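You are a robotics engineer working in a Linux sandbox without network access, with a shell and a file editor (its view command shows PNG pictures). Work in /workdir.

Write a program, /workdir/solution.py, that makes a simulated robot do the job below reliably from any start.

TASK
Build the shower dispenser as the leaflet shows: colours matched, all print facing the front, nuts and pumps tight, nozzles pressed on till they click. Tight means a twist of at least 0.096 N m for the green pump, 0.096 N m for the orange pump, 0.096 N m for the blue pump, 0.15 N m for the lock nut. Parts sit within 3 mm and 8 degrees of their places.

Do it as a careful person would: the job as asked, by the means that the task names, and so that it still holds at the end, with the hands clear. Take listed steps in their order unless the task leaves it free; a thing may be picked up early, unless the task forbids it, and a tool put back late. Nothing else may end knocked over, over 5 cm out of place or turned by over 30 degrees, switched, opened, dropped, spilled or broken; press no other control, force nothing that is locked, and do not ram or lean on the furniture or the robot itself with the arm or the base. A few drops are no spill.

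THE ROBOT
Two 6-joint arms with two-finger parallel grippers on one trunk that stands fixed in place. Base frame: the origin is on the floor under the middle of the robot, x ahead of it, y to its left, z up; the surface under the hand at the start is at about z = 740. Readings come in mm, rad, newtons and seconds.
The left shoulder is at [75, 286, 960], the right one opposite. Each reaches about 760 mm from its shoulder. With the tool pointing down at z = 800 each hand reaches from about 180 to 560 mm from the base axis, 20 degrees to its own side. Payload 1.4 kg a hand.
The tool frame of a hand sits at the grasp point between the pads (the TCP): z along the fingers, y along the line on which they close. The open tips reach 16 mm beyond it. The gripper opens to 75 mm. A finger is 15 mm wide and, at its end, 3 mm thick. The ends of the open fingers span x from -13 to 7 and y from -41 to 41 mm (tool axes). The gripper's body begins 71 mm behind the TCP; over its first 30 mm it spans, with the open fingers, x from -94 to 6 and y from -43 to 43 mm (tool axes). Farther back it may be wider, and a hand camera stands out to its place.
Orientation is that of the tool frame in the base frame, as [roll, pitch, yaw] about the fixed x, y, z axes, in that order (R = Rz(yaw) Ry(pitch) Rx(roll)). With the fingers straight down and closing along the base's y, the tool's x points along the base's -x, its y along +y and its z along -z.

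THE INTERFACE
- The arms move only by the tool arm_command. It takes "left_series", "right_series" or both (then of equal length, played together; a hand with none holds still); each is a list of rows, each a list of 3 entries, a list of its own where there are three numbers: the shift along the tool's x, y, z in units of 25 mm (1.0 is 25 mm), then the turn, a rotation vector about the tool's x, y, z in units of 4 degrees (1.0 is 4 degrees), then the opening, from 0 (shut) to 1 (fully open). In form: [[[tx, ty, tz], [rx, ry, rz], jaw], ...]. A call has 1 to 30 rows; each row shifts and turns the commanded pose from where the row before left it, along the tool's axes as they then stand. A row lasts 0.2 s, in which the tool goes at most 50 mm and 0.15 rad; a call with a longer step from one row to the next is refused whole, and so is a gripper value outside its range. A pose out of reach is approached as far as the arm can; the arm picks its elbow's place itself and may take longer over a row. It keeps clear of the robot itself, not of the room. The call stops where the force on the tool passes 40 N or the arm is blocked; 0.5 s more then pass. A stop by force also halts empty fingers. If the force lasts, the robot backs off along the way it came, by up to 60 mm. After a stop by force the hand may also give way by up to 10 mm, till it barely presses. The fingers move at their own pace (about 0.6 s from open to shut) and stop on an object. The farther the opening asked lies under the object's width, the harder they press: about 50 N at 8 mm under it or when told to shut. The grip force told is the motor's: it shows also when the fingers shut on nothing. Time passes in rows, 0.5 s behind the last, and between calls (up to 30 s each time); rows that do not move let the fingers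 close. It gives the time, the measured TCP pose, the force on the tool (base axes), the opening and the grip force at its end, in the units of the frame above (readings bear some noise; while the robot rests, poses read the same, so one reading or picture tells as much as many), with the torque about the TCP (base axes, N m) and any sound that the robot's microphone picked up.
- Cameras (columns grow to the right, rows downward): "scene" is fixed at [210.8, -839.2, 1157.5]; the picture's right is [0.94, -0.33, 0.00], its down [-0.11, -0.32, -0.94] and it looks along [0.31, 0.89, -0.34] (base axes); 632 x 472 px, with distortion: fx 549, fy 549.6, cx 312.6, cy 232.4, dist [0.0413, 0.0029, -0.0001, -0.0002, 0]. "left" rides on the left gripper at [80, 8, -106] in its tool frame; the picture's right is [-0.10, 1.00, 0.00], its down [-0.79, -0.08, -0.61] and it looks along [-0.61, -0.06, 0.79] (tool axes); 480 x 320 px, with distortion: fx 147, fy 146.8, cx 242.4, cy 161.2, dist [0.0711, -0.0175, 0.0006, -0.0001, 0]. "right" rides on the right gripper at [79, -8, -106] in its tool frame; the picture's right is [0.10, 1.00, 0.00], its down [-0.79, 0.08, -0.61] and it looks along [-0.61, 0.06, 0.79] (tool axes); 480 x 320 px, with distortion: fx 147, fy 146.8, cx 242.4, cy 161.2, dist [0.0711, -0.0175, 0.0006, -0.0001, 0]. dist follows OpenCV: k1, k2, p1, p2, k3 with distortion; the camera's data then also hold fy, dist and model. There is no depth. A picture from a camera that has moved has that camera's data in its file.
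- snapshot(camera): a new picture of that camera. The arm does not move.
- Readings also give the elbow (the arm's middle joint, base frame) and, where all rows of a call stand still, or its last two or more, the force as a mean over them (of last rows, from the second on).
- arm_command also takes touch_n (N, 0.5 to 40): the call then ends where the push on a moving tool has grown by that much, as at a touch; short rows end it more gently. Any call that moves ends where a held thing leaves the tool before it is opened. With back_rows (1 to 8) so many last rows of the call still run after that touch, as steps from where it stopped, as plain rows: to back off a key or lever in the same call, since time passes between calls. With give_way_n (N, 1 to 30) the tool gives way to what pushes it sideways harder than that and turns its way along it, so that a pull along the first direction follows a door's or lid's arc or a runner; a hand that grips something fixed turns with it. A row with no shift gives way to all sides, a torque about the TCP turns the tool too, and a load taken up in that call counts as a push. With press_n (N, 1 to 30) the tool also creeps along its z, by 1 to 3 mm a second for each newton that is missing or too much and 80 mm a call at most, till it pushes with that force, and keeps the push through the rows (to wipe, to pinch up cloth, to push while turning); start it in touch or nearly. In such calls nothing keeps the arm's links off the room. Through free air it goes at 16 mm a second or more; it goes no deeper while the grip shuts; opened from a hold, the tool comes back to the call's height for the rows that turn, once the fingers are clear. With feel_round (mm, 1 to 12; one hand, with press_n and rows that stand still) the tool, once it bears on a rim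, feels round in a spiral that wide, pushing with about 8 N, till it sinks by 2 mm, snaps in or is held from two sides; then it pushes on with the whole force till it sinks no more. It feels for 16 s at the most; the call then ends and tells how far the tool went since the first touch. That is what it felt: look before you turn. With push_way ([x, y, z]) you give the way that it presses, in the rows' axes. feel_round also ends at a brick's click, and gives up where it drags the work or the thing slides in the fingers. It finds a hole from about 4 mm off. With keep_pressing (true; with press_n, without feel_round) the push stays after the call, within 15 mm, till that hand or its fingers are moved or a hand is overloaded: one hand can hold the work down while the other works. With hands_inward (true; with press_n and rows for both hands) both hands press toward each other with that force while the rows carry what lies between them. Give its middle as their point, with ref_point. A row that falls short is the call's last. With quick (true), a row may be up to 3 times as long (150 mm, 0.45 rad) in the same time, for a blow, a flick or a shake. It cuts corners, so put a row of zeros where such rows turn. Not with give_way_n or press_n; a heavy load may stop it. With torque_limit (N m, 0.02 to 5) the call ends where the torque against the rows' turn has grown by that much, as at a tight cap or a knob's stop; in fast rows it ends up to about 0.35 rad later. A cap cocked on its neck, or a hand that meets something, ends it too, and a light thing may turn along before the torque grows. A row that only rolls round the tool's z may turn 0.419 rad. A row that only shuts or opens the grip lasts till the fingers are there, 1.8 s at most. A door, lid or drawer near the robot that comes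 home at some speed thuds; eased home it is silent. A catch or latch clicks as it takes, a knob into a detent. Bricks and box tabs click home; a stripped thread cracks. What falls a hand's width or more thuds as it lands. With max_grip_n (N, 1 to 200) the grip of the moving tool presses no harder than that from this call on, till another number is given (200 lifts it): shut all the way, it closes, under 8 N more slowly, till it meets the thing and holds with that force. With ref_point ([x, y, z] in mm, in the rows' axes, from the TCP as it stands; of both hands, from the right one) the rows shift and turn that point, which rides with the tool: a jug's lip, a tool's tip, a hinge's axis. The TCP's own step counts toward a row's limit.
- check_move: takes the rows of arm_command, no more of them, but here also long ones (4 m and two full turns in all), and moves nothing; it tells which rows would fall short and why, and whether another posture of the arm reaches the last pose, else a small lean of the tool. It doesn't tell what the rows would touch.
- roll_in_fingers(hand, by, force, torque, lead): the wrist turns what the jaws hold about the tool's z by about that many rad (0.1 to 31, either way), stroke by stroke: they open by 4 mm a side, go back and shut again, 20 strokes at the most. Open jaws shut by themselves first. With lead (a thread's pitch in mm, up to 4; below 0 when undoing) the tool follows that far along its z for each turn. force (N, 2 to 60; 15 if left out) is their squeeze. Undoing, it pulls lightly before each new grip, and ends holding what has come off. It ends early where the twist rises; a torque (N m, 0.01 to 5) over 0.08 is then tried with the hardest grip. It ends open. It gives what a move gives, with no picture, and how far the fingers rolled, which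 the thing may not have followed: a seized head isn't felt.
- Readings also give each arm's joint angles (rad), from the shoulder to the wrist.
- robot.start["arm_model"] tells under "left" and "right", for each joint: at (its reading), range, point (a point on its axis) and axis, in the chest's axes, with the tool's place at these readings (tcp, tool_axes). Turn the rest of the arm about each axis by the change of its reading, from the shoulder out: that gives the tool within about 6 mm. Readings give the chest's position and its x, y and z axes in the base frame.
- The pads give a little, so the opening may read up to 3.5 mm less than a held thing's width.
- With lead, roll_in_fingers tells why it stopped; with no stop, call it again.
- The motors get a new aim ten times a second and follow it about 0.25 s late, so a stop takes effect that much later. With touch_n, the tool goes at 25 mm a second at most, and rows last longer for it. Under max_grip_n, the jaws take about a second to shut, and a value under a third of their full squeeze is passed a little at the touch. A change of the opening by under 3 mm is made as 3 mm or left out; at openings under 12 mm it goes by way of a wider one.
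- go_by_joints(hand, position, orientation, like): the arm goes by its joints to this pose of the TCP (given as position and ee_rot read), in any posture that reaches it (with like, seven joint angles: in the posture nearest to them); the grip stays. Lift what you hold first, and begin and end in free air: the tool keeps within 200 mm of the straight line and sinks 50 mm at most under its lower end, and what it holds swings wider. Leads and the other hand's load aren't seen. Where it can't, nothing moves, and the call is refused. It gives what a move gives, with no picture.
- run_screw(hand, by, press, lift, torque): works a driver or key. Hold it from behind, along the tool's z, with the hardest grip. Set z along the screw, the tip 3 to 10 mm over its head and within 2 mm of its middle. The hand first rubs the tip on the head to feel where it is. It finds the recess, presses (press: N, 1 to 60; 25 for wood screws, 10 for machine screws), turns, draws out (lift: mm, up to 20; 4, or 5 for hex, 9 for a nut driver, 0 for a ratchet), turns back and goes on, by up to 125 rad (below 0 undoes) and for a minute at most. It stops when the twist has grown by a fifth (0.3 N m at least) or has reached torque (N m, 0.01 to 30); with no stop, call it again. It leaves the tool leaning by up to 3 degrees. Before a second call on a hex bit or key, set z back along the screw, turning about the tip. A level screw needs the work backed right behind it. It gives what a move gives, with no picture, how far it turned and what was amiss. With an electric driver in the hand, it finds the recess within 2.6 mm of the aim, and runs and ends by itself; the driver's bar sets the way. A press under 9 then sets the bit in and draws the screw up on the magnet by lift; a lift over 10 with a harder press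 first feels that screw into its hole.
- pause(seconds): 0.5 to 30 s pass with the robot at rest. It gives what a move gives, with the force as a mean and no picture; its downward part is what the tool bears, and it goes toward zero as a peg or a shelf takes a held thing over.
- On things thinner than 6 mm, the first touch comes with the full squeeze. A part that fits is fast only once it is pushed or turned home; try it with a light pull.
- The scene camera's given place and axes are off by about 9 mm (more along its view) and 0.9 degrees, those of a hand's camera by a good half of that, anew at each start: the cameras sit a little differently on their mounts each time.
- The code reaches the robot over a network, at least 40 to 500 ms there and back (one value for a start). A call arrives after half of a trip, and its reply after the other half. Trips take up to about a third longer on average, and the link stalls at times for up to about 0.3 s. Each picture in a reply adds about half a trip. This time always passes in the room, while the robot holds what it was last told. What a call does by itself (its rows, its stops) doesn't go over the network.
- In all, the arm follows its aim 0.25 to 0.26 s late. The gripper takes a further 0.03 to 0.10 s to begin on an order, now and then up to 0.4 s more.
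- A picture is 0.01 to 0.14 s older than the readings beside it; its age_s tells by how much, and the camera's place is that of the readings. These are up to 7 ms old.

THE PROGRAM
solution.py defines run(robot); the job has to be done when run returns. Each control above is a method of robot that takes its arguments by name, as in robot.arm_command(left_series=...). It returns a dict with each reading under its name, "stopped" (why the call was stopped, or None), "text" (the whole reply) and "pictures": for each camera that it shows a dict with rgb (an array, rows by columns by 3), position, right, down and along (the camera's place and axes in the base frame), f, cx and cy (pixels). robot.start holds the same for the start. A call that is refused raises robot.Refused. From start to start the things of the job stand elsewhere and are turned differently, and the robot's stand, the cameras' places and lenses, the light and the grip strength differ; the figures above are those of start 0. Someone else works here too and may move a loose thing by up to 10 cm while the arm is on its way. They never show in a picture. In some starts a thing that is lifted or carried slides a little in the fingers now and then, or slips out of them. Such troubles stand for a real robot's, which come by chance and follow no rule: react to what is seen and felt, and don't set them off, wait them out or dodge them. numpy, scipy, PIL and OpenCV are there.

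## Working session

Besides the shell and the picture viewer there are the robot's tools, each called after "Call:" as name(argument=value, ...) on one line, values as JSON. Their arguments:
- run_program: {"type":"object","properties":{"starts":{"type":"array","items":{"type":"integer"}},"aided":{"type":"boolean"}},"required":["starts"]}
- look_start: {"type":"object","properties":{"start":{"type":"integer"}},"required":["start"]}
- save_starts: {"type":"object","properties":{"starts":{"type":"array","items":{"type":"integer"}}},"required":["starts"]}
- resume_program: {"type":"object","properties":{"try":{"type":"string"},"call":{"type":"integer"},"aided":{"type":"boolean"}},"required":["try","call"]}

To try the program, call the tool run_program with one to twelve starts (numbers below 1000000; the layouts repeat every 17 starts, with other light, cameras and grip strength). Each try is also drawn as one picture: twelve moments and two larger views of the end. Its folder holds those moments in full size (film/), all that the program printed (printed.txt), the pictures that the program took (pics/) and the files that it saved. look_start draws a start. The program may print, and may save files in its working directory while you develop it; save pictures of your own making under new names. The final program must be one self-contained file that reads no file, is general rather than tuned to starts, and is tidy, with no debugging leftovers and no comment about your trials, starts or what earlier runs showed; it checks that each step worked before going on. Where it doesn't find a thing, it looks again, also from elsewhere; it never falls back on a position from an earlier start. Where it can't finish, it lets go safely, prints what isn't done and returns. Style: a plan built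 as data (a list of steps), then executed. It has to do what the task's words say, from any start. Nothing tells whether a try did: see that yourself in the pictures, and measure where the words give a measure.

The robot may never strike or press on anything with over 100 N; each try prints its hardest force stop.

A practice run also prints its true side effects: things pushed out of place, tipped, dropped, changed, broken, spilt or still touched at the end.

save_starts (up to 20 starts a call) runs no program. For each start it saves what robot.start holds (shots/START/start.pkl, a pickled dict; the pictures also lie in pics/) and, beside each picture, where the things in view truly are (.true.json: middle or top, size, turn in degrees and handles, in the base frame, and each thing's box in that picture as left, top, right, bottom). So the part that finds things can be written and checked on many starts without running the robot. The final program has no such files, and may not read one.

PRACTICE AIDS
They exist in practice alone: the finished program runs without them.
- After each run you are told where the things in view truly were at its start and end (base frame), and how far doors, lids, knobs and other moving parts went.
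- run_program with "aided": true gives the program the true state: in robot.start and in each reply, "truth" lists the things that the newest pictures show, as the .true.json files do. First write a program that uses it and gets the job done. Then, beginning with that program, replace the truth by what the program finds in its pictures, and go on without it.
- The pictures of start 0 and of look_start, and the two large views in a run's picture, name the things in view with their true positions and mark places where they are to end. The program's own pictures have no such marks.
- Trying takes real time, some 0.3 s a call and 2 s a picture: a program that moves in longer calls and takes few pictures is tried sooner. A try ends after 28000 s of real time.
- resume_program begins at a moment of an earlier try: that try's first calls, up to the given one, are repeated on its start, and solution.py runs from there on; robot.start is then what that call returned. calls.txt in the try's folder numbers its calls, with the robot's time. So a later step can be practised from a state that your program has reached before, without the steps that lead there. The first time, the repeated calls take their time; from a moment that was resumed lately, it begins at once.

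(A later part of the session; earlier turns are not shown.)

```bash
cd /workdir; cat src/l_hands.py src/m_slide.py
```

```text
# ---------------------------------------------------------------- taking and setting

IN_HAND = np.array([1.5, 0.5, 1.5, 0.012, 0.04, 0.012])
SEATED = np.array([0.5, 0.5, 0.4, 0.005, 0.005, 0.008])
SEARCH = 1.3 * np.array([[0, 0, 0], [0, 0, 0], [0, 1, 0], [0, -1, 0], [1, 0, 0], [-1, 0, 0]])


class Hands(Finder):
    """Takes things, regrips them by way of the table and sets them into their places."""

    def tool_for(self, thing, pose, rise=0.0):
        """The tool's pose that puts the held thing at this pose, or so much higher."""
        return shifted(pose @ inverse(thing.local), rise * Z)

    def close_on(self, thing, arm, grasp):
        """Grips a thing and says so; does nothing more if a look shows that it lies elsewhere."""
        before, arm.jaw = thing.pose, min((grasp.width + 2 * TAKING_GAP) / 75, 1.0)
        thing.tried.append(thing.pose @ grasp.pose)
        self.travel(arm, arm.joints_for(shifted(thing.pose @ grasp.pose, HOVER * Z)))
        if not self.is_there(arm, thing) or norm(step_between(before, thing.pose) * [1, 1, 1, 50, 50, 50]) > 12:
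            return False
        tool = thing.pose @ grasp.pose
        if norm((tool - arm.pose)[:2, 3]) > 3:
            self.glide(arm, shifted(tool, (HOVER - 10) * Z))
        on_table = apply(tool, self.skin(arm))[:, 2].min() < TABLE + 2.5
        self.settle(arm, shifted(tool, 4 * on_table * Z), speed=50)
        if on_table or norm((tool - arm.pose)[:3, 3]) > 2.5:
            self.ease(arm, shifted(tool, -2.5 * on_table * Z))
        if norm((tool - arm.pose)[:3, 3]) > 6:
            raise Trouble(f"the fingers did not get round the {thing.name}")
        self.grip(arm, 0)
        if not -4.5 < arm.opening - grasp.width < 2.5:
            raise Trouble(f"the fingers did not close on the {thing.name}")
        self.map.put(thing, arm.pose @ self.squeezed(inverse(arm.pose) @ thing.pose, grasp), IN_HAND, arm)
        return True

    def take(self, thing, arm, grasp):
        """Grips and lifts a thing, unless it has been moved."""
        lift = lift_for(self.space(thing), thing.kind, thing.pose)
        if self.close_on(thing, arm, grasp):
            self.glide(arm, shifted(arm.pose, lift * Z))
            self.check_hold(arm, thing)

    @staticmethod
    def squeezed(local, grasp):
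        """A thing's pose in the hand once the pads have centred it and squared it up."""
        step = step_between(inverse(grasp.pose), local) * [1, 0, 1, 0, 1, 0]
        return nudged(inverse(grasp.pose), step)

    def check_hold(self, arm, thing, look=True):
        """Measures how the thing lies in the fingers, where it may have slid or swung."""
        if look:
            self.map.loosen(thing, SLIDE)
            self.look(arm, thing)
        for slide in (8, 25):
            if self.fits[thing]:
                return
            memory = self.map.remember()
            self.map.loosen(thing, slide * SLIDE)
            self.fits[thing] = self.map.take_in(self.picture, thing)[thing]
            if not self.fits[thing]:
                self.map.recall(memory)
        if not self.fits[thing] and arm.opening < EMPTY:
            self.map.lose(thing)
            raise Trouble(f"the {thing.name} is not seen in the fingers")

    def let_go(self, arm, thing, pose, spread, parent=None):
        """Opens the fingers a little and draws them up off the thing, which should then have this pose."""
        self.relax(arm)
        self.map.put(thing, pose, spread, parent)
        self.grip(arm, arm.opening + 1 + 2 * LEAVING_GAP)
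        self.glide(arm, shifted(arm.pose, HOVER * Z), speed=80)

    def carry_over(self, thing, pose, rise):
        """Carries the held thing to this height over a pose."""
        self.travel(thing.parent, thing.parent.joints_for(self.tool_for(thing, pose, rise)))

    def correct(self, thing, pose, rise):
        """The same tool pose after a new look; it may be only a small step from where the tool is."""
        tool = self.tool_for(thing, pose, rise)
        step = step_between(thing.parent.pose, tool)
        if norm(step[3:]) > 0.3:
            raise Trouble(f"the {thing.name} has swung in the fingers")
        return tool

    def set_down(self, thing, pose):
        """Sets the held thing on the table."""
        arm = thing.parent
        self.carry_over(thing, pose, 25)
        self.check_hold(arm, thing)
        self.ease(arm, self.correct(thing, pose, -2.5), speed=35)
        self.let_go(arm, thing, pose, RESTING * [0.4, 0.4, 1, 1, 1, 0.4])
        self.is_there(arm, thing)

    def next_carry(self, thing, goals, costs):
        """The first carry on the thing's way to one of these poses, with as few ways of parking as will do."""
        space, parks = self.space(thing), thing.kind.parks
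        for rests in [[], parks[:1], parks] if tilt_of(thing.pose) < 0.5 else [[], parks]:
            if carry := Carrier(self.arms, space, thing, goals, parking(space, thing.kind, self.area, rests), costs).first_carry():
                return carry
        raise NoGrasp(f"no grasp takes the {thing.name} to its place")

    def fetch(self, thing, goals, costs=0.0, oriented=False):
        """Gets the thing into a hand that can take it to one of the goals; gives that goal's number.

        goals is a function that gives their poses as they are known by then. With oriented, the thing is
        turned over until it is known which way round it is."""
        doubts = 2 * oriented
        for _ in range(16):
            if not thing.known:
                self.search(thing)
            if doubts and not thing.sure and thing.parent is None:
                self.inspect(thing)
            carry = self.next_carry(thing, goals(), costs)
            if thing.parent not in self.arms:
                self.take(thing, carry.arm, carry.grasp)
            elif carry.goal is None:
                self.set_down(thing, carry.pose)
            elif thing.sure or not doubts:
                return carry.goal
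            else:
                doubts -= 1
                self.put_aside(thing)
        raise Trouble(f"the {thing.name} did not come into a fit grasp")

    def put_aside(self, thing, allowed=None):
        """Moves a thing to a free spot of the table; allowed is a function that says which spots may be used."""
        for rests in (thing.kind.parks[:1], thing.kind.parks):
            spots = parking(self.space(thing), thing.kind, self.area, rests, allowed)
            with contextlib.suppress(NoGrasp):
                choice = self.fetch(thing, lambda: spots, norm(spots[:, :3, 3] - thing.middle) / 400)
                return self.set_down(thing, spots[choice])
        raise Trouble(f"there is no spot for the {thing.name}")

    def get_clear(self):
        """Opens an empty hand, and draws the hand up till it and its load are clear of all things."""
        arm = self.busy
        if not self.held(arm) and arm.jaw == 0:
            self.grip(arm, arm.opening + 1 + 2 * LEAVING_GAP)
        poses = shifted(arm.pose, np.outer(np.arange(0, 160, 10), Z))
        poses = poses[:np.argmin(np.r_[leeway(arm.joints_for(poses)) > 0, False])]
        clear = self.space().room(poses, self.skin(arm)) >= 10
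        if not all(thing.known for thing in self.things.values() if thing.kind.grasps):
            clear &= poses[:, 2, 3] > TABLE + 150
        if len(poses) and not clear[0]:
            self.glide(arm, poses[np.argmax(clear) if clear.any() else -1], speed=60)

    def rise_over(self, thing, host, seat):
        """How far the thing is above its seat."""
        return apply(inverse(host.pose), thing.pose[:3, 3])[2] - seat[2, 3]

    def built(self):
        """The stand and the parts on it."""
        stand = self.things["stand"]
        return [thing for thing in self.map.known() if thing.base is stand]

    def look_at_work(self, arm, *wanted):
        """Looks at the stand with its parts, and at other things; says whether the stand is where it was."""
        built = self.built()
        self.map.loosen(built[0], MOVED / 5)
        self.look(arm, *dict.fromkeys([*built, *wanted]))
        return any(self.fits[thing] for thing in built)

    def check_work(self, arm, *wanted):
        """Makes sure that the stand is still there, and finds it anew if not."""
        if not self.look_at_work(arm, *wanted):
            self.search(self.things["stand"], [self.picture])
            raise Trouble("the stand was moved")

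    def line_up(self, thing, host, seat, rise, moves=3):
        """Brings the held thing to this height over its seat, by looks at it and at the stand."""
        arm = thing.parent
        for attempt in range(moves + 1):
            self.map.loosen(thing, SLIDE)
            self.look_at_work(arm, thing)
            self.check_hold(arm, thing, look=False)
            tool = self.correct(thing, host.pose @ seat, rise)
            miss = step_between(thing.pose, tool @ thing.local) * [1, 1, 0.2, 30, 30, 30]
            if attempt == moves or max(norm(miss[:3]), norm(miss[3:])) < 0.9 + 0.3 * attempt:
                return
            self.settle(arm, tool)

    def approach(self, thing, host, seat, rise):
        """Carries the held thing to this height over a seat, and makes sure that the stand is still there."""
        arm = thing.parent
        self.carry_over(thing, host.pose @ seat, rise)
        self.map.loosen(thing, SLIDE)
        self.check_work(arm, thing)
        self.check_hold(arm, thing, look=False)

    def insert(self, thing, host, seat, depth):
        """Lowers the held thing past a rim at this height over its seat, feeling round where it catches."""
        arm, inside = thing.parent, max(depth - 8, -3)
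        passed = depth - min(3.5, depth / 2)
        self.settle(arm, self.tool_for(thing, host.pose @ seat, depth + 6), speed=70)
        for aside in SEARCH:
            self.line_up(thing, host, frame(aside) @ seat, depth + 6)
            tool = self.tool_for(thing, host.pose @ frame(aside) @ seat, inside)
            self.ease(arm, tool, speed=25)
            for sideways in (1.0, 2.0):
                if self.rise_over(thing, host, seat) > passed:
                    self.scrub(arm, tool, sideways, 0.5)
            if self.rise_over(thing, host, seat) <= passed:
                return
            self.glide(arm, shifted(tool, (depth + 8 - inside) * Z))
        raise Trouble(f"the {thing.name} did not go in")

    def push_home(self, thing, host, seat):
        """Takes an inserted thing down to its seat."""
        arm = thing.parent
        tool = self.tool_for(thing, host.pose @ seat, -3)
        self.ease(arm, tool)
        for sideways, down in ((1.5, 3), (3, 6), (3, 10)):
            if self.rise_over(thing, host, seat) > 1.6:
                self.scrub(arm, tool, sideways, down)
        if self.rise_over(thing, host, seat) > 3:
            self.glide(arm, shifted(tool, 35 * Z))
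            raise Trouble(f"the {thing.name} did not go all the way down")


# ---------------------------------------------------------------- sliding the stand
# A place of the stand is x, y and yaw.

FOOT = np.array([120.0, 44.0])
FACING, NEAREST, FARTHEST = -90 * DEG, 398.0, 512.0
SLIDING_FORCE = 3.5     # N, while the hand bears part of the stand's weight
FIXTURES = ("leaflet", "rack", "holder", "cradle", "bar")


def pose_at(places):
    return frame(places * [1, 1, 0] + TABLE * Z, about(Z, places[..., 2]))


def footprint(thing):
    """Points round the thing as seen from above."""
    corners = apply(thing.pose, thing.kind.corners)[:, :2]
    corners = corners[ConvexHull(corners).vertices]
    ends = np.roll(corners, 1, 0)
    return subdivide(corners, ends, np.ceil(norm(ends - corners) / 12).astype(int))[0]


def gaps(places, points):
    """How far each point lies from the stand's foot at each place."""
    x, y = np.moveaxis(np.float32(points - places[..., None, :2]), -1, 0)
    cos, sin = np.float32(np.cos(places[..., 2:])), np.float32(np.sin(places[..., 2:]))
    return np.hypot(np.maximum(np.abs(cos * x + sin * y) - FOOT[0], 0), np.maximum(np.abs(cos * y - sin * x) - FOOT[1], 0))


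def site_cost(places):
    """How poorly the hands can work on the stand there: it must face them, neither too near nor too far."""
    x, y, skew = places[..., 0], places[..., 1], np.abs(wrap(places[..., 2] - FACING))
    fit = (skew < 18 * DEG) & (x > NEAREST + 60 * skew) & (x < FARTHEST)
    return np.where(fit, ((x - NEAREST) / 70) ** 2 + np.abs(y) / 400 + 2 * skew, np.inf)


class SlidePlan:
    """The cheapest way of the stand to a good site: shift, spin, shift; and the loose things in that way."""

    def __init__(self, stand, fixed, loose):
        self.fixed, self.prints = len(fixed), [footprint(thing) for thing in fixed + loose]
        start = np.r_[stand.pose[:2, 3], yaw_of(stand.pose)]
        self.at_start = self.sweep(start, start, 1)
        spots = grid(np.arange(NEAREST + 14, 600, 14), np.arange(-210, 211, 14), [0.0])
        best, self.corners, self.in_way = site_cost(start), np.array([start]), []
        for spin in (wrap(FACING - start[2]) + np.array([0, 2, -2]) * np.pi):
            if abs(spin) > 1.4 * np.pi:
                continue
            sites, pivots = spots + Z * (start[2] + spin), np.vstack([start, spots + Z * start[2]])
            at_site = self.sweep(sites, sites, 1) - 13
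            usable = np.isfinite(site_cost(sites) + self.crowding(at_site, np.inf))
            sites, at_site = sites[usable], at_site[usable]
            turning = np.minimum(self.sweep(start, pivots, 10), self.sweep(pivots, pivots + Z * spin, 2 + int(abs(spin) * 10)))
            effort = 1.2 + abs(spin) / 3 + norm(pivots - start) / 300 + np.maximum(pivots[:, 0] - 470, 0) / 100
            for k in np.argsort(effort + self.crowding(turning, self.at_start))[:25]:
                turned = pivots[k] + Z * spin
                clear = np.minimum(np.minimum(turning[k], self.sweep(turned, sites, 10)), at_site)
                costs = effort[k] + norm(sites - turned) / 300 + site_cost(sites) + self.crowding(clear, self.at_start)
                if costs.min(initial=np.inf) < best:
                    best, self.corners = costs.min(), np.array([start, pivots[k], turned, sites[costs.argmin()]])
                    self.in_way = [thing for thing, gap in zip(loose, clear[costs.argmin(), self.fixed:]) if gap < 14]
        if not np.isfinite(best):
            raise Trouble("there is no room to slide the stand to a good site")

    def sweep(self, start, end, count):
        """The least gap to each thing along straight ways."""
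        places = np.linspace(*np.broadcast_arrays(start, end), count)
        return np.stack([gaps(places, points).min((0, -1)) for points in self.prints], -1)

    def crowding(self, clear, at_start):
        """Each loose thing in the way costs a carry; a fixed one bars it."""
        barred = (clear < np.minimum(7, at_start - 1))[..., :self.fixed].any(-1)
        cost = 2 * np.exp(-clear[..., :self.fixed] / 9).sum(-1)
        return np.where(barred, np.inf, cost + np.exp(-np.maximum(clear[..., self.fixed:] - 14, 0) / 4).sum(-1))

    def places(self):
        """Places along the way, one for each row."""
        counts = (norm(np.diff(self.corners, axis=0) * [1, 1, 140]) / 11).round().astype(int)
        return np.vstack([self.corners[0], subdivide(self.corners[:-1], self.corners[1:], counts)[0], self.corners[-1]])


class Slider(Hands):
    """Slides the stand, which is too heavy to lift, to where the hands can work on it."""

    def slide_stand(self, step):
        stand = self.things[step.part]
        for _ in range(14):
            loose = [thing for thing in self.map.known(stand) if thing.name.endswith(("flask", "nut", "nozzle"))]
            plan = SlidePlan(stand, [thing for thing in self.map.known() if thing.name in FIXTURES], loose)
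            if plan.in_way:
                self.put_aside(plan.in_way[0], lambda spots: gaps(plan.places(), spots).min(0) > 65)
            elif len(plan.corners) > 1:
                self.slide_along(stand, plan.places())
            else:
                return
        raise Trouble("the stand did not get to its site")

    def longest_hold(self, stand, poses):
        """The arm and grasp that take the stand farthest along these poses, and how far."""
        space, choices = self.space(stand), []
        for arm, grasp in itertools.product(self.arms, stand.kind.grasps):
            tools = poses @ grasp.pose
            costs = strain(arm, tools, HOVER)
            count = np.argmin(np.r_[np.isfinite(costs), False])
            room = space.arm_room(arm, arm.joints_for(tools[:count]), hand_skin(arm.side, 30))
            count = np.argmin(np.r_[room >= 6, False])
            if count > 1:
                choices.append((count + 8 * (count == len(poses)) - 3 * grasp.cost - 2 * costs[:count].mean(), arm, grasp, count))
        if not choices:
            raise Trouble("no grasp can slide the stand")
        return max(choices, key=lambda choice: choice[0])[1:]

    def slide_along(self, stand, places):
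        """Grips the wall between two pockets and slides the stand as far along these places as that grip allows."""
        arm, grasp, count = self.longest_hold(stand, pose_at(places))
        if not self.close_on(stand, arm, grasp):
            return
        poses = pose_at(places[:count])
        tools = poses @ inverse(poses[0]) @ arm.pose
        corners = apply(poses, grid([-1, 1], [-1, 1], [0]) * [*FOOT, 0])
        forces = unit(np.diff(corners, axis=0)) * SLIDING_FORCE / 4
        torques = np.cross(corners[1:] - apply(tools[1:], PAD)[:, None], forces) * Z / 1000
        self.ease(arm, arm.pose)
        self.drag_along(arm, arm.joints_for(tools[1:]), np.concatenate([forces, torques], -1).sum(1))
        self.let_go(arm, stand, pose_at(np.r_[stand.pose[:2, 3], yaw_of(stand.pose)]), RESTING * [0.3, 0.3, 1, 1, 1, 0.3])
        self.is_there(arm, stand)
```

```bash
cd /workdir; cat src/n_screw.py src/o_job.py; cat dev.py; cat x24.py
```

```text
# ---------------------------------------------------------------- screwing and pressing

Thread = namedtuple("Thread", "width height newtons twist turns")
Winding = namedtuple("Winding", "arm pitch heading arc")
STROKE_GAP, STROKE_PACE = 3.0, 22.0     # mm on each side, and degrees for each row
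IDLE_TWIST = 0.08                       # N m that the wrist's own friction may show


def grasps_round(axis, width, headings, pitch):
    return axis @ np.array([grasp.pose for grasp in pinches((0, 0, 0), width, headings, [pitch])])


class Fastener(Slider):
    """Turns nuts and pumps tight, stroke by stroke, and presses nozzles on."""

    def winding(self, axis, width):
        """The arm, lean and first heading that allow the longest clockwise stroke about an axis."""
        space, headings, choices = self.space(), np.arange(0, -360, -7.5), []
        for arm, pitch in itertools.product(self.arms, (0, 10, 20, 30, 40)):
            tools = grasps_round(axis, width, headings, pitch)
            q = arm.joints_for(tools)
            free = (leeway(q) > 0.07) & (leeway(arm.joints_for(shifted(tools, HOVER * Z))) > 0.03)
            free[free] = space.arm_room(arm, q[free], hand_skin(arm.side, round(width + 2 * STROKE_GAP))) >= 1
            runs = np.array([np.argmin(np.r_[np.roll(free, -k), False]) for k in range(len(free))])
            choices.append(Winding(arm, pitch, headings[runs.argmax()], 7.5 * (runs.max() - 1)))
        best = max(choices, key=lambda choice: choice.arc - 1.5 * choice.pitch + 25 * (choice.arm is self.busy))
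        if best.arc < 45:
            raise Trouble("no hand can turn there")
        return best

    def stroke(self, axis, thread, winding, back, arc):
        """Opens, turns back by so much, grips and turns on; the fingers slip before the thread takes harm.

        Gives the twist in N m at the stroke's end."""
        arm, pitch, heading, _ = winding
        returning = np.linspace(back, 0, 2 + int(back / STROKE_PACE))
        turning = np.r_[np.linspace(0, arc - 10, 2 + int(arc / STROKE_PACE)), arc - 3, arc]
        aims, jaws = [arm.aim], []
        for turns, down, jaw in ((returning, 0, (thread.width + 2 * STROKE_GAP) / 75), (turning, 2, 0.0)):
            path = arm.joints_for(grasps_round(axis, thread.width, heading - turns, pitch))
            lead = self.lead(arm, path[1:], push(-down * Z)) + FRICTION * np.tanh(np.diff(path, axis=0) / 0.0005)
            aims += [aims[-1], *(path[1:] + lead)]
            jaws += [jaw] * len(path)
        arm.jaw = 0.0
        self.send(arm, aims[1:], jaws, quick=True, max_grip_n=thread.newtons)
        if abs(arm.opening - thread.width) > 3:
            raise Trouble("the fingers lost the thing that they were to turn")
        return (STIFFNESS[5] * (arm.q - arm.aim)[5] + arm.wrench[5]) / 2 - IDLE_TWIST

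    def screw_down(self, thing, host, seat, thread):
        """Turns a part that sits on its thread until the twist shows twice that it is tight."""
        axis = seat @ frame(thread.height * Z)
        winding = self.winding(host.pose @ axis, thread.width)
        arm = winding.arm
        first = grasps_round(axis, thread.width, [winding.heading], winding.pitch)[0]
        arm.jaw = (thread.width + 2 * TAKING_GAP) / 75
        self.travel(arm, arm.joints_for(shifted(host.pose @ first, HOVER * Z)))
        self.check_work(arm)
        self.glide(arm, shifted(host.pose @ first, (HOVER - 10) * Z))
        self.ease(arm, host.pose @ first, speed=50)
        arc, turned, firm = 0, 0, 0
        while firm < 2 and turned < 360 * (thread.turns + 2.5):
            back, arc = arc, 45 if firm else winding.arc
            firm = firm + 1 if self.stroke(host.pose @ axis, thread, winding, back, arc) > thread.twist else 0
            turned += arc
        self.let_go(arm, thing, host.pose @ seat, SEATED, host)
        if firm < 2:
            raise Trouble(f"the {thing.name} did not come tight")

    def press_on(self, thing):
        """Presses the held part down, harder and harder, until it clicks."""
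        arm, self.clicked = thing.parent, False
        path, force = np.tile(arm.q, (4, 1)), 0
        for newtons in (16, 24, 31, 38, 45):
            self.follow(arm, path, self.lead(arm, path, np.outer(np.linspace(force, newtons, 5)[1:], push(-Z))))
            force = newtons
            if self.clicked:
                return
        self.relax(arm)
        self.glide(arm, shifted(arm.pose, 25 * Z))
        raise Trouble(f"the {thing.name} did not click")


# ---------------------------------------------------------------- the job

# A part goes to one of its seats in its host's frame. On the way down it passes rims at these heights over
# the seat, and stops at its entry, from where it is screwed or pressed home.
Step = namedtuple("Step", "action part host seats rims entry thread peek", defaults=(None, None, (), 0.0, None, 0.0))
NUT_THREAD = Thread(width=21.4, height=4.0, newtons=200, twist=0.15, turns=6.2)
PUMP_THREAD = Thread(width=31.8, height=101.0, newtons=21, twist=0.096, turns=2.0)
TRIES = 4


def seats_at(x, y, z, yaws=(0,)):
    return frame((x, y, z)) @ spun(Z, yaws)


PLAN = [
    [Step("slide_stand", "stand")],
    [Step("set_in", f"{colour} flask", "stand", seats_at(x, ROW, FLOOR), (POCKET_TOP - FLOOR,))
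     for colour, x in POCKETS.items()],
    [Step("set_in", f"{colour} nameplate", "stand", seats_at(x, SLOT_ROW, FLOOR), (SLOT_TOP - FLOOR,))
     for colour, x in POCKETS.items()],
    [Step("set_in", "bar", "stand", seats_at(0, ROW, POST_TOP, (0, 180)), (22.0,), peek=55.0)],
    [Step("screw_on", f"{which} nut", "stand", seats_at(x, ROW, POST_TOP + 6, ALL_ROUND), (11.8,), 7.5, NUT_THREAD)
     for which, x in zip(("first", "second"), POSTS)],
    [Step("screw_on", f"{colour} pump", f"{colour} flask", seats_at(0, 0, 18.6, ALL_ROUND), (111.4, 13.4), 6.2, PUMP_THREAD)
     for colour in COLOURS],
    [Step("click_on", f"{colour} nozzle", f"{colour} pump", seats_at(0, 0, 124), (10.0,), 5.8) for colour in COLOURS],
]


class Builder(Fastener):
    """Carries out the plan, and tidies up after a step that went wrong."""

    def bring(self, step):
        """Fetches the step's part and lowers it past its rims; gives the part, its host and its seat."""
        thing, host = self.things[step.part], self.things[step.host]
        entries = shifted(step.seats, step.entry * Z)
        choice = self.fetch(thing, lambda: host.pose @ entries, oriented=True)
        entry, rims = entries[choice], np.array(step.rims) - step.entry
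        self.approach(thing, host, frame(-step.peek * Y) @ entry, rims[0] + 16)
        for rim in rims:
            self.insert(thing, host, entry, rim)
        return thing, host, step.seats[choice]

    def leave_seated(self, thing, host, seat, spread=SEATED):
        arm = thing.parent
        self.let_go(arm, thing, host.pose @ seat, spread, host)
        self.check_seated(arm, thing, seat)

    def check_seated(self, arm, thing, seat):
        """Looks whether a part sits in its place."""
        self.map.loosen(thing, SEATED * [1, 1, 3, 1, 1, 1])
        self.look_at_work(arm, thing)
        miss = step_between(seat, thing.local)
        if not self.fits[thing] or norm(miss[:3]) > 2.8 or norm(miss[3:]) > 6 * DEG:
            raise Trouble(f"the {thing.name} is not seen in its place")

    def set_in(self, step):
        thing, host, seat = self.bring(step)
        self.push_home(thing, host, seat)
        self.leave_seated(thing, host, seat)

    def screw_on(self, step):
        thing, host = self.things[step.part], self.things[step.host]
        if thing.parent is not host:
            self.bring(step)
            self.let_go(thing.parent, thing, host.pose @ shifted(step.seats[0], step.entry * Z), SEATED, host)
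        self.screw_down(thing, host, step.seats[0], step.thread)
        self.check_seated(self.busy, thing, step.seats[0])

    def click_on(self, step):
        thing, host, seat = self.bring(step)
        self.press_on(thing)
        self.leave_seated(thing, host, seat, SEATED * [1, 1, 1, 1, 1, 5])

    def clear_hands(self, but=None):
        for arm in self.arms:
            load = self.held(arm)
            if load and load.name != but:
                self.put_aside(load)

    def carry_out(self, plan):
        """Does the stages in their order, and the steps of a stage in any; gives the steps not done."""
        left = [step for stage in plan for step in stage]
        for stage in plan:
            queue = [(step, 1) for step in stage]
            while queue:
                step, attempt = queue.pop(0)
                try:
                    self.get_clear()
                    self.clear_hands(but=step.part)
                    getattr(self, step.action)(step)
                    left = [other for other in left if other is not step]
                except Trouble as trouble:
                    print(f"{step.part}, attempt {attempt}: {trouble}")
                    if attempt == TRIES:
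                        return left
                    queue.insert(0 if attempt % 2 else len(queue), (step, attempt + 1))
        return left

    def withdraw(self):
        self.get_clear()
        self.clear_hands()
        self.travel(self.busy, self.busy.resting)


def run(robot):
    builder = Builder(robot)
    builder.survey()
    left = builder.carry_out(PLAN)
    builder.withdraw()
    print("Not done: " + ", ".join(step.part for step in left) if left else "The dispenser is built.")
# dev wrapper: logging, truth comparison, state for resuming
from devv import *
import traceback
def f1(x): return np.array2string(np.asarray(x,float),precision=1,separator=',').replace(' ','').replace('.,',',').replace('.]',']')
class Spy:
    def __init__(s,r): s.r=r;s.start=r.start;s.Refused=r.Refused;s.n=0;s.t=0;s.truth=None;s.last=None;s.log=open('log.txt','w',buffering=1);s.npic=0
    def say(s,*a): print(f'[{s.n}|{s.t:.0f}]',*a,file=s.log)
    def __getattr__(s,k):
        def f(**a):
            r=getattr(s.r,k)(**a);s.n+=1;s.t=r.get('t',s.t)
            if k=='snapshot': s.truth=r.get('truth');s.npic+=1
            else:
                s.last=r
                odd=[l for l in r['text'].split('\n') if not l.startswith(('left','right','t:','chest'))]
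                if odd or r['stopped']: s.say('!!',k,r['stopped'],odd)
            return r
        return f
def short(t): return t.name[0]+t.name.split()[-1][:3] if ' ' in t.name else t.name
def pname(p): return None if p is None else p.name
def state(R):
    M=R.map
    return dict(n=R.robot.n,spread=M.spread.astype(np.float32),area=getattr(R,'area',None),arms=[{k:getattr(a,k) for k in('errors','aim','droop','jaw','last_look','tint','q','opening','mount','root','swing')} for a in M.arms],
      things={n:(t.local,pname(t.parent),t.known,t.votes) for n,t in M.things.items()},extra={k:v for k,v in vars(R).items() if k in('done','clicked','astray')},busy=R.arms.index(R.busy))
def restore(R,S):
    M=R.map;M.spread=S['spread'].astype(float);R.area=S['area'];nodes={**M.things,**{a.name:a for a in M.arms},None:None}
    for a,d in zip(M.arms,S['arms']): vars(a).update(d)
    for n,(l,p,k,pl) in S['things'].items(): t=M.things[n];t.local,t.parent,t.known,t.votes=l,nodes[p],k,(pl if np.shape(pl)==t.votes.shape else t.votes)
    vars(R).update(S.get('extra',{}));R.busy=R.arms[S.get('busy',0)]
def save(R,tag=''):
    os.makedirs('st',exist_ok=True);pickle.dump(state(R),open(f'st/{R.robot.n}.pkl','wb'));R.robot.say('== state',R.robot.n,tag)
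def resumed(cls,robot,run,n,st):
    first=pickle.load(open(f'/workdir/shots/{st}/start.pkl','rb'));spy=Spy(robot);spy.start=first;spy.n=n
    R=cls(spy);restore(R,pickle.load(open(f'/workdir/runs/{run}/st/{n}.pkl','rb')));return R
def rel_truth(R,t):
    """estimate minus truth, relative to the stand (stand axes)"""
    T=truth_poses(R.robot.truth or[]);st=R.things['stand']
    if 'stand' not in T or t is st: return ''
    c=[x for x in R.robot.truth if x['name'].replace('lock ','')==('nut' if 'nut' in t.name else t.name)]
    if not c: return ''
    pts=apply(t.pose,t.kind.corners);mid=(pts.min(0)+pts.max(0))/2 if tilt_of(t.pose)>.5 else t.middle
    x=min(c,key=lambda x:norm(x['centre']-mid));tr=apply(inverse(T['stand']),x['centre'])
    return f"true{f1(tr)}y{wrap(x['yaw']*DEG-yaw_of(T['stand']))/DEG:.0f}t{x['tilt']:.0f} err{f1(apply(inverse(st.pose),mid)-tr)}"
def traced(cls):
    class D(cls):
        def look(s,arm,*w):
            ti=s.map.take_in;got={}
            def take_in(*a): got.update(ti(*a));return got
            s.map.take_in=take_in
            try: r=super().look(arm,*w)
            finally: del s.map.take_in
            os.makedirs('lk',exist_ok=True);P=s.picture
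            pickle.dump(s.robot.truth,open(f'lk/{s.robot.n}.tru','wb'));pickle.dump((state(s),P.arm.side,P.raw,P.focal,P.centre,P.dist),open(f'lk/{s.robot.n}.pkl','wb'))
            s.robot.say(' look',arm.name[0],*[f"{short(t)}:{-1 if got[t] is None else got[t]:.2f}".replace('0.','.')+(' '+rel_truth(s,t) if t is w[-1] or t.parent is arm else '') for t in w if got[t] is not None or t is w[-1]],'bad',*[short(t) for t,v in got.items() if v==0 and t not in w]);return r
        def ease(s,arm,pose,*a,**k):
            super().ease(arm,pose,*a,**k);m=step_between(pose,arm.pose);s.robot.say(' ease miss',f1(m[:3]),f1(m[3:]/DEG),'lag',f1((arm.aim-arm.q)*1000))
        def grip(s,arm,*a,**k):
            super().grip(arm,*a,**k);s.robot.say(' grip',f1(a),'->',arm.opening,s.robot.last[arm.name+'_finger_force'])
        def take(s,t,arm,g):
            T=t.pose@g.pose;s.robot.say('take',t.name,arm.name,f1(t.pose[:3,3]),'head',round(yaw_of(T@frame(rotation=DOWN))/DEG),'pitch',round(np.arccos(-T[2,2])/DEG),'w',g.width);return super().take(t,arm,g)
        def set_down(s,t,p):
            s.robot.say('set_down',t.name,f1(p[:3,3]),round(yaw_of(p)/DEG),round(tilt_of(p)/DEG));return super().set_down(t,p)
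        def insert(s,t,*a,**k):
            s.robot.say('insert',t.name);return super().insert(t,*a,**k)
        def search(s,t,*a,**k):
            s.robot.say('search',t.name,f1(t.middle));save(s,'search');r=super().search(t,*a,**k);s.robot.say(' found',f1(t.middle),'tilt',round(tilt_of(t.pose)/DEG),'yaw',round(wrap(yaw_of(t.pose)-yaw_of(s.things['stand'].pose))/DEG),f1(t.votes),rel_truth(s,t));return r
        def inspect(s,t):
            s.robot.say('inspect',t.name,f1(t.votes));super().inspect(t);s.robot.say(' inspected',f1(t.votes))
        def slide_along(s,t,p):
            s.robot.say('slide',f1(p[0]*[1,1,1/DEG]),'->',f1(p[-1]*[1,1,1/DEG]));super().slide_along(t,p);T=truth_poses(s.robot.truth or[]).get('stand')
            s.robot.say(' slid est',f1(t.pose[:2,3]),round(yaw_of(t.pose)/DEG),'true',*(() if T is None else (f1(T[:3,3]),round(yaw_of(T)/DEG))));save(s,'slid')
        def longest_hold(s,t,p):
            r=super().longest_hold(t,p);s.robot.say(' hold',r[0].name,r[2],'of',len(p),'to',f1(p[r[2]-1][:2,3]),round(yaw_of(p[r[2]-1])/DEG));return r
        def winding(s,*a):
            r=super().winding(*a);s.robot.say(' winding',r.arm.name,*r[1:]);return r
        def stroke(s,ax,th,w,b,arc):
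            r=super().stroke(ax,th,w,b,arc);a=w.arm;m=apply(inverse(ax),apply(a.pose,PAD));s.robot.say(f' stroke {arc:.0f} twist {r:.3f} lag {STIFFNESS[5]*(a.q-a.aim)[5]:.2f} tq {a.wrench[5]:.2f} open {a.opening} pad',f1(m));return r
        def scrub(s,arm,pose,*a):
            super().scrub(arm,pose,*a);m=step_between(pose,arm.pose);s.robot.say(' scrub',a,'miss',f1(m[:3]),f1(m[3:]/DEG))
        def survey(s):
            super().survey();s.robot.say('unknown',[n for n,t in s.things.items() if not t.known]);save(s,'survey')
    for name in {st.action for stage in PLAN for st in stage}:
        def f(s,step,name=name):
            s.robot.say('STEP',step.part)
            try: getattr(cls,name)(s,step)
            except Trouble as e:
                s.robot.say('TROUBLE',step.part,e,[f'{x.name}' for x in traceback.extract_tb(e.__traceback__)][1:]);save(s,'trouble')
                s.troubles=getattr(s,'troubles',0)+1
                if s.troubles>=MAXT[0]: raise KeyboardInterrupt
                raise
            s.done=getattr(s,'done',[])+[step.part];save(s,'done '+step.part)
        setattr(D,name,f)
    return D
MAXT=[4]
def full(robot,resume=None,maxt=4,stages=None):
    MAXT[0]=maxt
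    R=resumed(traced(Builder),robot,*resume) if resume else traced(Builder)(Spy(robot))
    try:
        if not resume: R.survey()
        done=getattr(R,'done',[])
        left=R.carry_out([[s for s in stage if s.part not in done] for stage in PLAN[:stages]]);R.withdraw();print('left',len(left))
    except KeyboardInterrupt: print('gave up')
    except Exception: traceback.print_exc(file=R.robot.log);print('crash')
    R.robot.say('END cpu',time.process_time(),'pics',R.robot.npic)
def load_look(run,n):
    S,side,raw,f,c,d=pickle.load(open(f'/workdir/runs/{run}/lk/{n}.pkl','rb'))
    class Rb: start=pickle.load(open('/workdir/shots/0/start.pkl','rb'))
    R=Builder(Rb);restore(R,S);a=R.arms[side<0];C=chain(a.root,a.q)[0]@a.mount
    P=Picture(dict(rgb=raw,f=f[0],fy=f[1],cx=c[0],cy=c[1],dist=d,position=C[:3,3],right=C[:3,0],down=C[:3,1],along=C[:3,2]),a)
    return R,P
from dev import *
NONE=np.zeros((0,4,4))
def feel(s,arm,poses,down,tremble=1.5,comp=0):
    n=len(poses);path=arm.joints_for(poses);w=np.outer(np.minimum(np.arange(1,n+1)/2,1)*down,push(-Z))
    t=(-1.)**np.arange(n)*tremble;t[-1]=0;rates=np.diff(np.vstack([path[0],path]),axis=0)
    s.follow(arm,path,s.lead(arm,path,w)+np.outer(t,FRICTION)+comp*FRICTION*np.tanh(rates/.0005))
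def spiral(goal,r,wig,n=29,per=7.3,z=0):
    k=np.arange(n);rad=r*np.interp(k,[0,n*.75,n-3,n-1],[.25,1,1,0]);a=k*2*np.pi/per
    return nudged(goal,np.c_[rad*np.cos(a),rad*np.sin(a),z+0*k,0*k,0*k,wig*DEG*np.sin(k*2*np.pi/11.7)])
def trial(R,t,host,seat,depth,v,off,wig):
    arm=t.parent;say=R.robot.say;rise=lambda:round(R.rise_over(t,host,seat)-depth,1);t0=R.robot.t
    aim=frame(off)@seat
    if v==5: aim=frame([-1.5,0,2.6])@aim@spun(Y,-6)
    R.settle(arm,R.tool_for(t,host.pose@aim,depth+5),speed=70);R.line_up(t,host,aim,depth+5,moves=1)
    goal=shifted(host.pose@aim,(depth-1.5)*Z);inv=inverse(t.local);r=[]
    R.ease(arm,goal@inv,speed=25);r.append(rise());t1=R.robot.t
    if v==0:
        R.astray=True
        try: R.call('arm_command',**{arm.name+'_series':[[[0,0,0],[0,0,0],0.0]]*2},press_n=4,feel_round=4,push_way=(-arm.pose[2,:3]).tolist())
        except Trouble as e: say('  felt',e)
        r.append(rise());R.rebase()
    if v==1: feel(R,arm,spiral(goal,3,wig)@inv,.7)
    if v==2: feel(R,arm,spiral(goal,5.5,wig*1.5)@inv,2)
    if v==3: feel(R,arm,spiral(goal,3.5,wig)@inv,.7,0,1)
    if v==4: feel(R,arm,spiral(goal,3,wig,per=10.7,z=np.tile([2,2,-3,-3],8)[:29])@inv,0,0,1)
    if v==5:
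        ys=np.r_[0,1,2,3,3,1.5,0,-1.5,-3,-3,-1.5,0,0];feel(R,arm,shifted(goal,np.outer(ys,host.pose[:3,1]))@inv,.7);r.append(rise())
        end=shifted(host.pose@frame(off*[1,0,0]+[-1,0,0])@seat,(depth-3)*Z)
        feel(R,arm,np.concatenate([between(goal,end,np.linspace(0,1,6)),spiral(end,2,0,10)])@inv,1)
    r.append(rise());t2=R.robot.t
    if v: feel(R,arm,np.array([shifted(host.pose@aim if v<5 else host.pose@seat,(depth-2)*Z)@inv]*5),2.5);r.append(rise())
    side=''
    if 'nut' in t.name:
        ps=[]
        for sg in(1,-1): feel(R,arm,np.array([shifted(goal,sg*5*host.pose[:3,1])@inv]*5),1);ps.append(apply(inverse(host.pose),t.pose[:3,3])[1])
        side=f'side {ps[0]-ps[1]:.1f} {rise()}'
    R.map.loosen(t,SLIDE);R.look_at_work(arm,t)
    say('TRIAL',v,f1(off[:2]),f1(r),side,f'{t2-t1:.0f}s',rel_truth(R,t))
    R.glide(arm,R.tool_for(t,t.pose,depth+7-R.rise_over(t,host,seat)),speed=50)
def trials(R,part,vs,n,seed,rim=0,wig=0):
    rng=np.random.default_rng(seed);step=[s for st in PLAN for s in st if s.part==part][0];t,host=R.things[part],R.things[step.host];ent=shifted(step.seats,step.entry*Z);ready=False;bad=0
    for i in range(n):
        try:
            if not ready:
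                R.get_clear();e=ent[R.fetch(t,lambda:host.pose@ent)];d=step.rims[0]-step.entry;R.approach(t,host,frame(-step.peek*Y)@e,d+16);R.settle(t.parent,R.tool_for(t,host.pose@e,d+12));ready=True
            a=rng.uniform(0,6.28);off=np.array([np.cos(a),np.sin(a),0])*(1.0,2.0)[i//len(vs)%2]
            trial(R,t,host,e,rim or d,vs[(i+seed)%len(vs)],off,wig)
        except Trouble as ex:
            R.robot.say('TROUBLE',ex);ready=False;bad+=1
            if bad>4: return
    R.get_clear();R.put_aside(t)
def touch(R):
    arm=R.arms[0];arm.jaw=50/75;R.grip(arm,50);skin=R.skin(arm);sp=R.space()
    for p in(0,-30,-36,-42,-50,48,54,60,68):
        g=grid(np.arange(330,600,20),np.arange(150,520,20),[TABLE],range(-60,91,30));tools=aimed(g[:,:3],g[:,3],p)
        tools=shifted(tools,np.outer(TABLE+6-apply(tools,skin)[...,2].min(1),Z));q=arm.joints_for(tools);ok=leeway(q)>.25;ok[ok]=sp.arm_room(arm,q[ok],skin)>=16
        if not ok.any(): R.robot.say('TOUCH none',p);continue
        T=tools[ok][norm(q[ok]-HOME).argmin()];R.travel(arm,arm.joints_for(shifted(T,25*Z)));R.look(arm);R.settle(arm,T);out=[]
        for d in range(8,72,7):
            want=shifted(T,-d*Z);R.ease(arm,want);P=arm.pose;miss=P[2,3]-want[2,3]
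            if miss>7:
                R.look(arm);P=arm.pose;break
        R.robot.say('TOUCH',p,f'pitch {np.arccos(-P[2,2])/DEG:.1f} miss {miss:.1f} model low {apply(P,skin)[:,2].min()-TABLE:.1f} tips,body,cam',f1(apply(P,[[7,0,16],[-4,0,16],[-94,0,-46],[-94,0,-71],[88,0,-120]])[:,2]-TABLE))
        R.glide(arm,shifted(arm.pose,50*Z))
def tumble(R,name,rng,over=False):
    t=R.things[name];say=R.robot.say
    for _ in range(4):
        if not t.known: R.search(t)
        c=Carrier(R.arms,R.space(t),t,t.pose[None],NONE).first_carry()
        if c is None: raise NoGrasp('cannot take '+name)
        R.take(t,c.arm,c.grasp)
        if t.parent: break
    else: raise Trouble('not taken')
    arm=t.parent;sp=R.space(t);n=3000;S=R.things['stand']
    at=apply(S.pose,rng.uniform((-110,-40,0),(110,20,0),(n,3))) if over else rng.uniform((330,-200,TABLE),(480,200,TABLE),(n,3))
    tools=aimed(at+np.outer(rng.uniform(50,260 if over else 130,n),Z),rng.uniform(-90,90,n),rng.uniform(*((0,50) if over else (-30,75)),n));q=arm.joints_for(tools);ok=leeway(q)>.1
    mid=apply(tools@t.local,t.kind.middle)
    if not over: ok&=sp.maps[-1][sp.cells(mid)]<TABLE
    else: ok&=sp.room(shifted(tools@t.local,-25*Z),kind_skin(t.kind))<1
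    ok[ok]=sp.arm_room(arm,q[ok],R.skin(arm))>=10
    R.travel(arm,q[ok][0]);R.check_hold(arm,t);say('DROP',name,f1(t.middle),'tilt',round(tilt_of(t.pose)/DEG));R.map.lose(t);R.grip(arm,arm.opening+14);R.get_clear();R.search(t)
    if t.kind.sign: R.inspect(t)
    say('FOUND',name,f1(t.middle),'tilt',round(tilt_of(t.pose)/DEG),f1(t.votes),rel_truth(R,t))
def tumbles(R,names,seed,over=False,until=560):
    rng=np.random.default_rng(seed);dead=set()
    for name in names:
        if R.robot.t>until: return
        if name in dead: continue
        try: R.get_clear();R.clear_hands();tumble(R,name,rng,over)
        except Trouble as e:
            R.robot.say('TROUBLE',name,e)
            if isinstance(e,NoGrasp) or 'not found' in str(e): dead.add(name);R.things[name].known=True
def every(kind,n): return [f'{c} {kind}' for c in COLOURS]*n
def run(robot):
    k=(int(os.getcwd().split('start')[-1])-86)//17;MAXT[0]=99;R=traced(Builder)(Spy(robot))
    try:
        R.survey()
        if k<4:
            name=COLOURS[k%3]+' nameplate';kd=R.things[name].kind;kd.grasps=[g for g in kd.grasps if g.width>10 and 49<np.arccos(-g.pose[2,2])/DEG<56]
            trials(R,name,[0,1,2,3,4,5],24,k,wig=1.2)
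        elif k<6: R.carry_out(PLAN[1:2]);trials(R,'bar',[0,1,2,3,4],17,k,rim=17.6,wig=.8)
        elif k<8: trials(R,'first nut',[0,1,2,3,4],20,k)
        elif k==8: touch(R);tumbles(R,every('nameplate',3),k)
        elif k==9: tumbles(R,['first nut','green nozzle','second nut','orange nozzle','blue nozzle']*4,k)
        elif k==10: tumbles(R,['green flask','green pump','orange flask','orange pump','blue pump','bar','blue flask']*3,k)
        else: R.carry_out(PLAN[1:2]);tumbles(R,every('nameplate',1),k,True);R.carry_out(PLAN[3:4]);tumbles(R,['first nut','green nozzle','green pump','second nut','orange nozzle','blue pump','blue nozzle'],k,True)
    except Exception: traceback.print_exc(file=R.robot.log);print('crash')
    R.robot.say('END')
```

```bash
cd /workdir; ls runs | tail -14 | tr '\n' ' '; for s in 154 171 188 205; do echo == $s; grep -h TRIAL runs/024_start$s/log.txt | sed 's/.*TRIAL//' | cut -c1-110; done; grep -A14 Traceback runs/024_start154/log.txt | tail -12
```

```text
023_start52 023_start69 024_start103 024_start120 024_start137 024_start154 024_start171 024_start188 024_start205 024_start222 024_start239 024_start256 024_start273 024_start86 == 154
 4 [0.9,-0.4] [-1.7,0.4,-3.8]  6s true[0.7,7,130]y0t0 err[0.3,0.1,0.4]
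 0 [-1,-0.1] [-0.1,-17.4,-16.5]  20s true[-1,8.5,117]y0t1 err[0.2,0.8,0.1]
 1 [1,-0.2] [-2.3,-1.9,-5.7]  6s true[-0.5,6.3,127]y0t1 err[0.2,0.8,0.9]
 2 [0.9,0.5] [1.7,-3.8,-5.8]  6s true[0.7,7,127]y0t1 err[0.5,0.9,1.2]
 3 [-0.8,-0.6] [-0.4,-3,-6.5]  6s true[-1.5,6.5,127]y1t1 err[1.3,1.2,0.4]
 4 [-1.4,1.4] [1.2,-1.5,-6.6]  6s true[-1.2,7.5,127]y1t2 err[0.9,0.8,0.4]
 0 [0.6,-1.9] [0.3,-17.5,-16.7]  21s true[-1.2,7.5,117]y1t0 err[0.9,0.5,-0.1]
 1 [0.9,1.8] [-0.9,-3.5,-9]  6s true[0.7,7,124]y1t2 err[0.8,0.2,0.9]
 2 [1.4,-1.4] [-2.3,-5.2,-5.4]  6s true[1,8,128]y1t1 err[0.4,0.5,0.6]
 3 [-1.9,-0.5] [1,-1.3,-6.1]  6s true[-0.5,6.3,127]y0t1 err[0.1,1.2,0.8]
 4 [0.8,-0.6] [0.1,1.2,-3.6]  6s true[-0.2,7.3,130]y1t1 err[0.3,0.5,0.1]
 0 [-1,0.1] [5,4.2,4.7]  19s true[0.7,7,138]y2t3 err[1,1.2,1.1]
 1 [-0.9,0.4] [3.6,-5,-5]  6s true[-1.2,7.5,128]y1t2 err[-0.1,0.1,0.5]
 2 [0.2,-1] [-2.2,-5,-9.2]  6s true[0.7,7,124]y0t1 err[-0.2,0.3,0.6]
 3 [1,-0.1] [-2.2,-3.5,-5.9]  6s true[-0.2,7.3,128]y1t1 err[0.5,0.3,0.5]
 4 [-1.4,1.5] [-2.4,-1.5,-6.9]  6s true[-1.2,7.5,127]y1t2 err[0.4,1.1,0.2]
 0 [2,-0.4] [-1.7,-17.4,-16.6]  20s true[-1,8.5,117]y0t2 err[0.3,0.7,0.2]
== 171
== 188
 1 [-1,-0.2] [-0.4,-4.9,-4.9] side 0.4 -4.6 7s true[-105.3,7.7,135]y93t0 err[-2,0.6,-0.3]
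 2 [-0.6,0.8] [-1.1,-4.9,-4.7] side 0.9 -4.6 7s true[-105.5,6.7,135]y93t0 err[-1.6,1.9,-0.2]
 3 [-0.7,0.7] [-0.7,1.6,-3.7] side 1.1 -4.5 7s true[-105.5,6.7,135]y92t0 err[-1.3,2.2,0.1]
 4 [-0.7,0.7] [-2.6,-4.4,-4.7] side 1.7 -2.8 7s true[-105.4,8.6,137]y91t1 err[-1.1,-0.1,-0.3]
 0 [1,-0.1] [-0.5,-6.1,-5.2] side 0.7 -5.0 20s true[-105.4,8.6,135]y92t0 err[-1.6,1.1,-0.6]
 1 [-1.3,-1.5] [-0.5,-5,-5.4] side 0.5 -4.7 7s true[-105.4,8.6,135]y91t0 err[-1.7,1.1,-0.4]
 2 [-0.9,-1.8] [-5.2,-5.8,-5.9] side 0.4 -5.5 7s true[-105.5,7.2,135]y89t0 err[-2.7,-5.4,-0.6]
 3 [-1,1.8] [-5.1,-5.8,-5.8] side 0.3 -5.4 7s true[-106.2,8.4,135]y89t0 err[-2.1,-7,-0.7]
 4 [-0.9,-1.8] [-5.1,-4.9,-5.3] side 0.6 -5.1 7s true[-106.5,7.5,135]y88t0 err[-2.5,-7.5,-0.4]
 0 [1.4,1.4] [-5.1,-6.4,-5.7] side 0.0 -5.6 20s true[-106.6,8.4,135]y88t0 err[-2.8,-9.3,-0.6]
 1 [0.9,0.3] [-4.3,-4.3,-4.8] side 0.4 -4.2 7s true[-105.5,7.2,135]y90t0 err[-0.7,2.6,0.6]
 2 [0.6,-0.8] [-3.7,-3.9,-4] side 0.3 -3.6 7s true[-105.7,8.1,135]y89t0 err[-0.1,1.2,1.5]
 3 [1,0.1] [-2.7,-3,-3.3] side 0.2 -2.6 7s true[-106.2,8,135]y88t0 err[0.4,1,2.1]
 4 [1,-0.1] [-2.6,-2.4,-3.1] side 0.0 -2.5 7s true[-106,8.5,135]y87t0 err[0.3,0.6,2.2]
 0 [0.5,-0.9] [-2.7,-4.2,-3.4] side 0.4 -3.0 20s true[-105.6,8.2,135]y86t0 err[-0,1.2,2]
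 1 [0.4,-2] [-2.2,-2.5,-2.7] side 0.3 -2.5 7s true[-106.6,7.2,135]y85t0 err[1,2.2,1.9]
 2 [1.9,0.6] [-2.3,-2.7,-2.8] side -0.1 -2.4 7s true[-106.3,8.7,135]y83t0 err[0.5,0.7,2]
 3 [0.5,1.9] [-2.6,-2.8,-3.1] side 0.3 -2.4 7s true[-106.5,7.4,135]y82t0 err[0.7,1.9,2]
 4 [1.2,-1.6] [-2.9,-2.5,-3.3] side 0.2 -2.8 7s true[-105.9,8,135]y82t0 err[-0,1.2,1.8]
 0 [-1.8,0.8] [-3,-4.3,-4] side 0.2 -3.8 20s true[-106.2,8.9,135]y80t0 err[0.1,1,1.2]
== 205
 2 [-0.7,-0.7] [-0.4,-4.5,-4.6] side 0.5 -4.2 6s true[-105.5,6.7,135]y67t0 err[-1.1,1.6,0.2]
 3 [0.8,-0.6] [-0.3,-4.8,-4.9] side 0.4 -4.7 6s true[-105.5,6.7,135]y67t0 err[-0.9,2.1,-0.2]
 4 [0.2,-1] [0.4,0.2,-2.3] side 0.6 -4.8 6s true[-105.4,8.6,135]y67t0 err[-1.4,0.4,-0.2]
 0 [0.2,1] [-1,-6,-5.1] side 0.3 -4.8 19s true[-105.4,8.6,135]y67t0 err[-1.6,1.1,-0.6]
 1 [-0.3,1] [-2.2,-5.1,-5] side 0.7 -5.0 6s true[-105.4,8.6,135]y68t0 err[-1.8,0.9,-0.5]
 2 [1.4,-1.4] [-1.2,-5.4,-5.5] side 5.1 -0.6 6s true[-104.7,3.2,139]y69t3 err[-0.9,2.4,0]
 3 [2,0.1] [0.8,-1.5,-1.5] side 6.2 -0.6 6s true[-102.5,3.7,139]y68t4 err[-1.3,2.6,-0.1]
 4 [0.9,-1.8] [0.7,1.2,-0.5] side 2.2 -3.4 6s true[-105.6,7.6,136]y71t7 err[-0.9,1.4,0.2]
 0 [0.6,-1.9] [-0.2,-5,-4.2] side 0.4 -4.0 20s true[-105.6,7.6,135]y70t0 err[-1.3,1.7,0.1]
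 1 [-2,0.4] [-4.4,-4.5,-5] side 0.4 -4.3 6s true[-106.2,8.4,135]y70t0 err[-0.5,1.3,-0]
 2 [-0.3,0.9] [1.6,-4.9,-4.9] side 0.7 -4.5 6s true[-106.2,8.4,135]y70t0 err[-0.8,1.5,-0.2]
 3 [-0.2,1] [-5.1,-5.3,-5] side 0.6 -4.8 6s true[-106,7.1,135]y71t0 err[-1.1,2.8,-0.3]
 4 [-0,1] [-4.8,-4.6,-5.4] side 0.3 -5.1 6s true[-105.8,7.6,135]y70t0 err[-1.2,1.8,-0.3]
 0 [-0.9,0.3] [-4.6,-6.3,-5.7] side 0.2 -5.2 19s true[-106.6,8.5,135]y69t0 err[-1,-3.6,-0.7]
 1 [-1,-0] [-5.1,-5,-5.6] side 0.5 -5.2 6s true[-105.9,9.1,135]y70t0 err[-2,-5.2,-0.4]
 2 [-1.9,-0.7] [-4.8,-5.1,-5.2] side 0.4 -4.9 6s true[-106,7.8,135]y69t0 err[-2.7,-9.2,-0.2]
 3 [2,-0.1] [-4.6,-4.7,-4.8] side 0.1 -4.4 6s true[-105.6,8.7,135]y70t0 err[-3.2,-10.2,0.1]
 4 [0.5,-1.9] [-4.2,-3.9,-4.6] side 0.3 -4.2 6s true[-106,7.8,135]y69t0 err[-3.8,-11,0.3]
 0 [-1.4,-1.4] [-4.3,-5.9,-5.2] side 0.4 -5.0 19s true[-106,7.8,135]y70t0 err[-4.6,-10.2,-0.1]
 1 [2,-0.1] [0.1,-1.6,-4] side 5.5 -0.4 6s true[-95.6,16.3,140]y70t3 err[-6.2,-10.2,-0.6]
Traceback (most recent call last):
  File "/workdir/x24.py", line 101, in run
    elif k<6: R.carry_out(PLAN[1:2]);trials(R,'bar',[0,1,2,3,4],17,k,rim=17.6,wig=.8)
                                     ~~~~~~^^^^^^^^^^^^^^^^^^^^^^^^^^^^^^^^^^^^^^^^^^
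  File "/workdir/x24.py", line 51, in trials
    R.get_clear();R.put_aside(t)
                  ~~~~~~~~~~~^^^
  File "/workdir/src/l_hands.py", line 136, in put_aside
    raise Trouble(f"there is no spot for the {thing.name}")
lib.Trouble: there is no spot for the bar
[278|610] END
```

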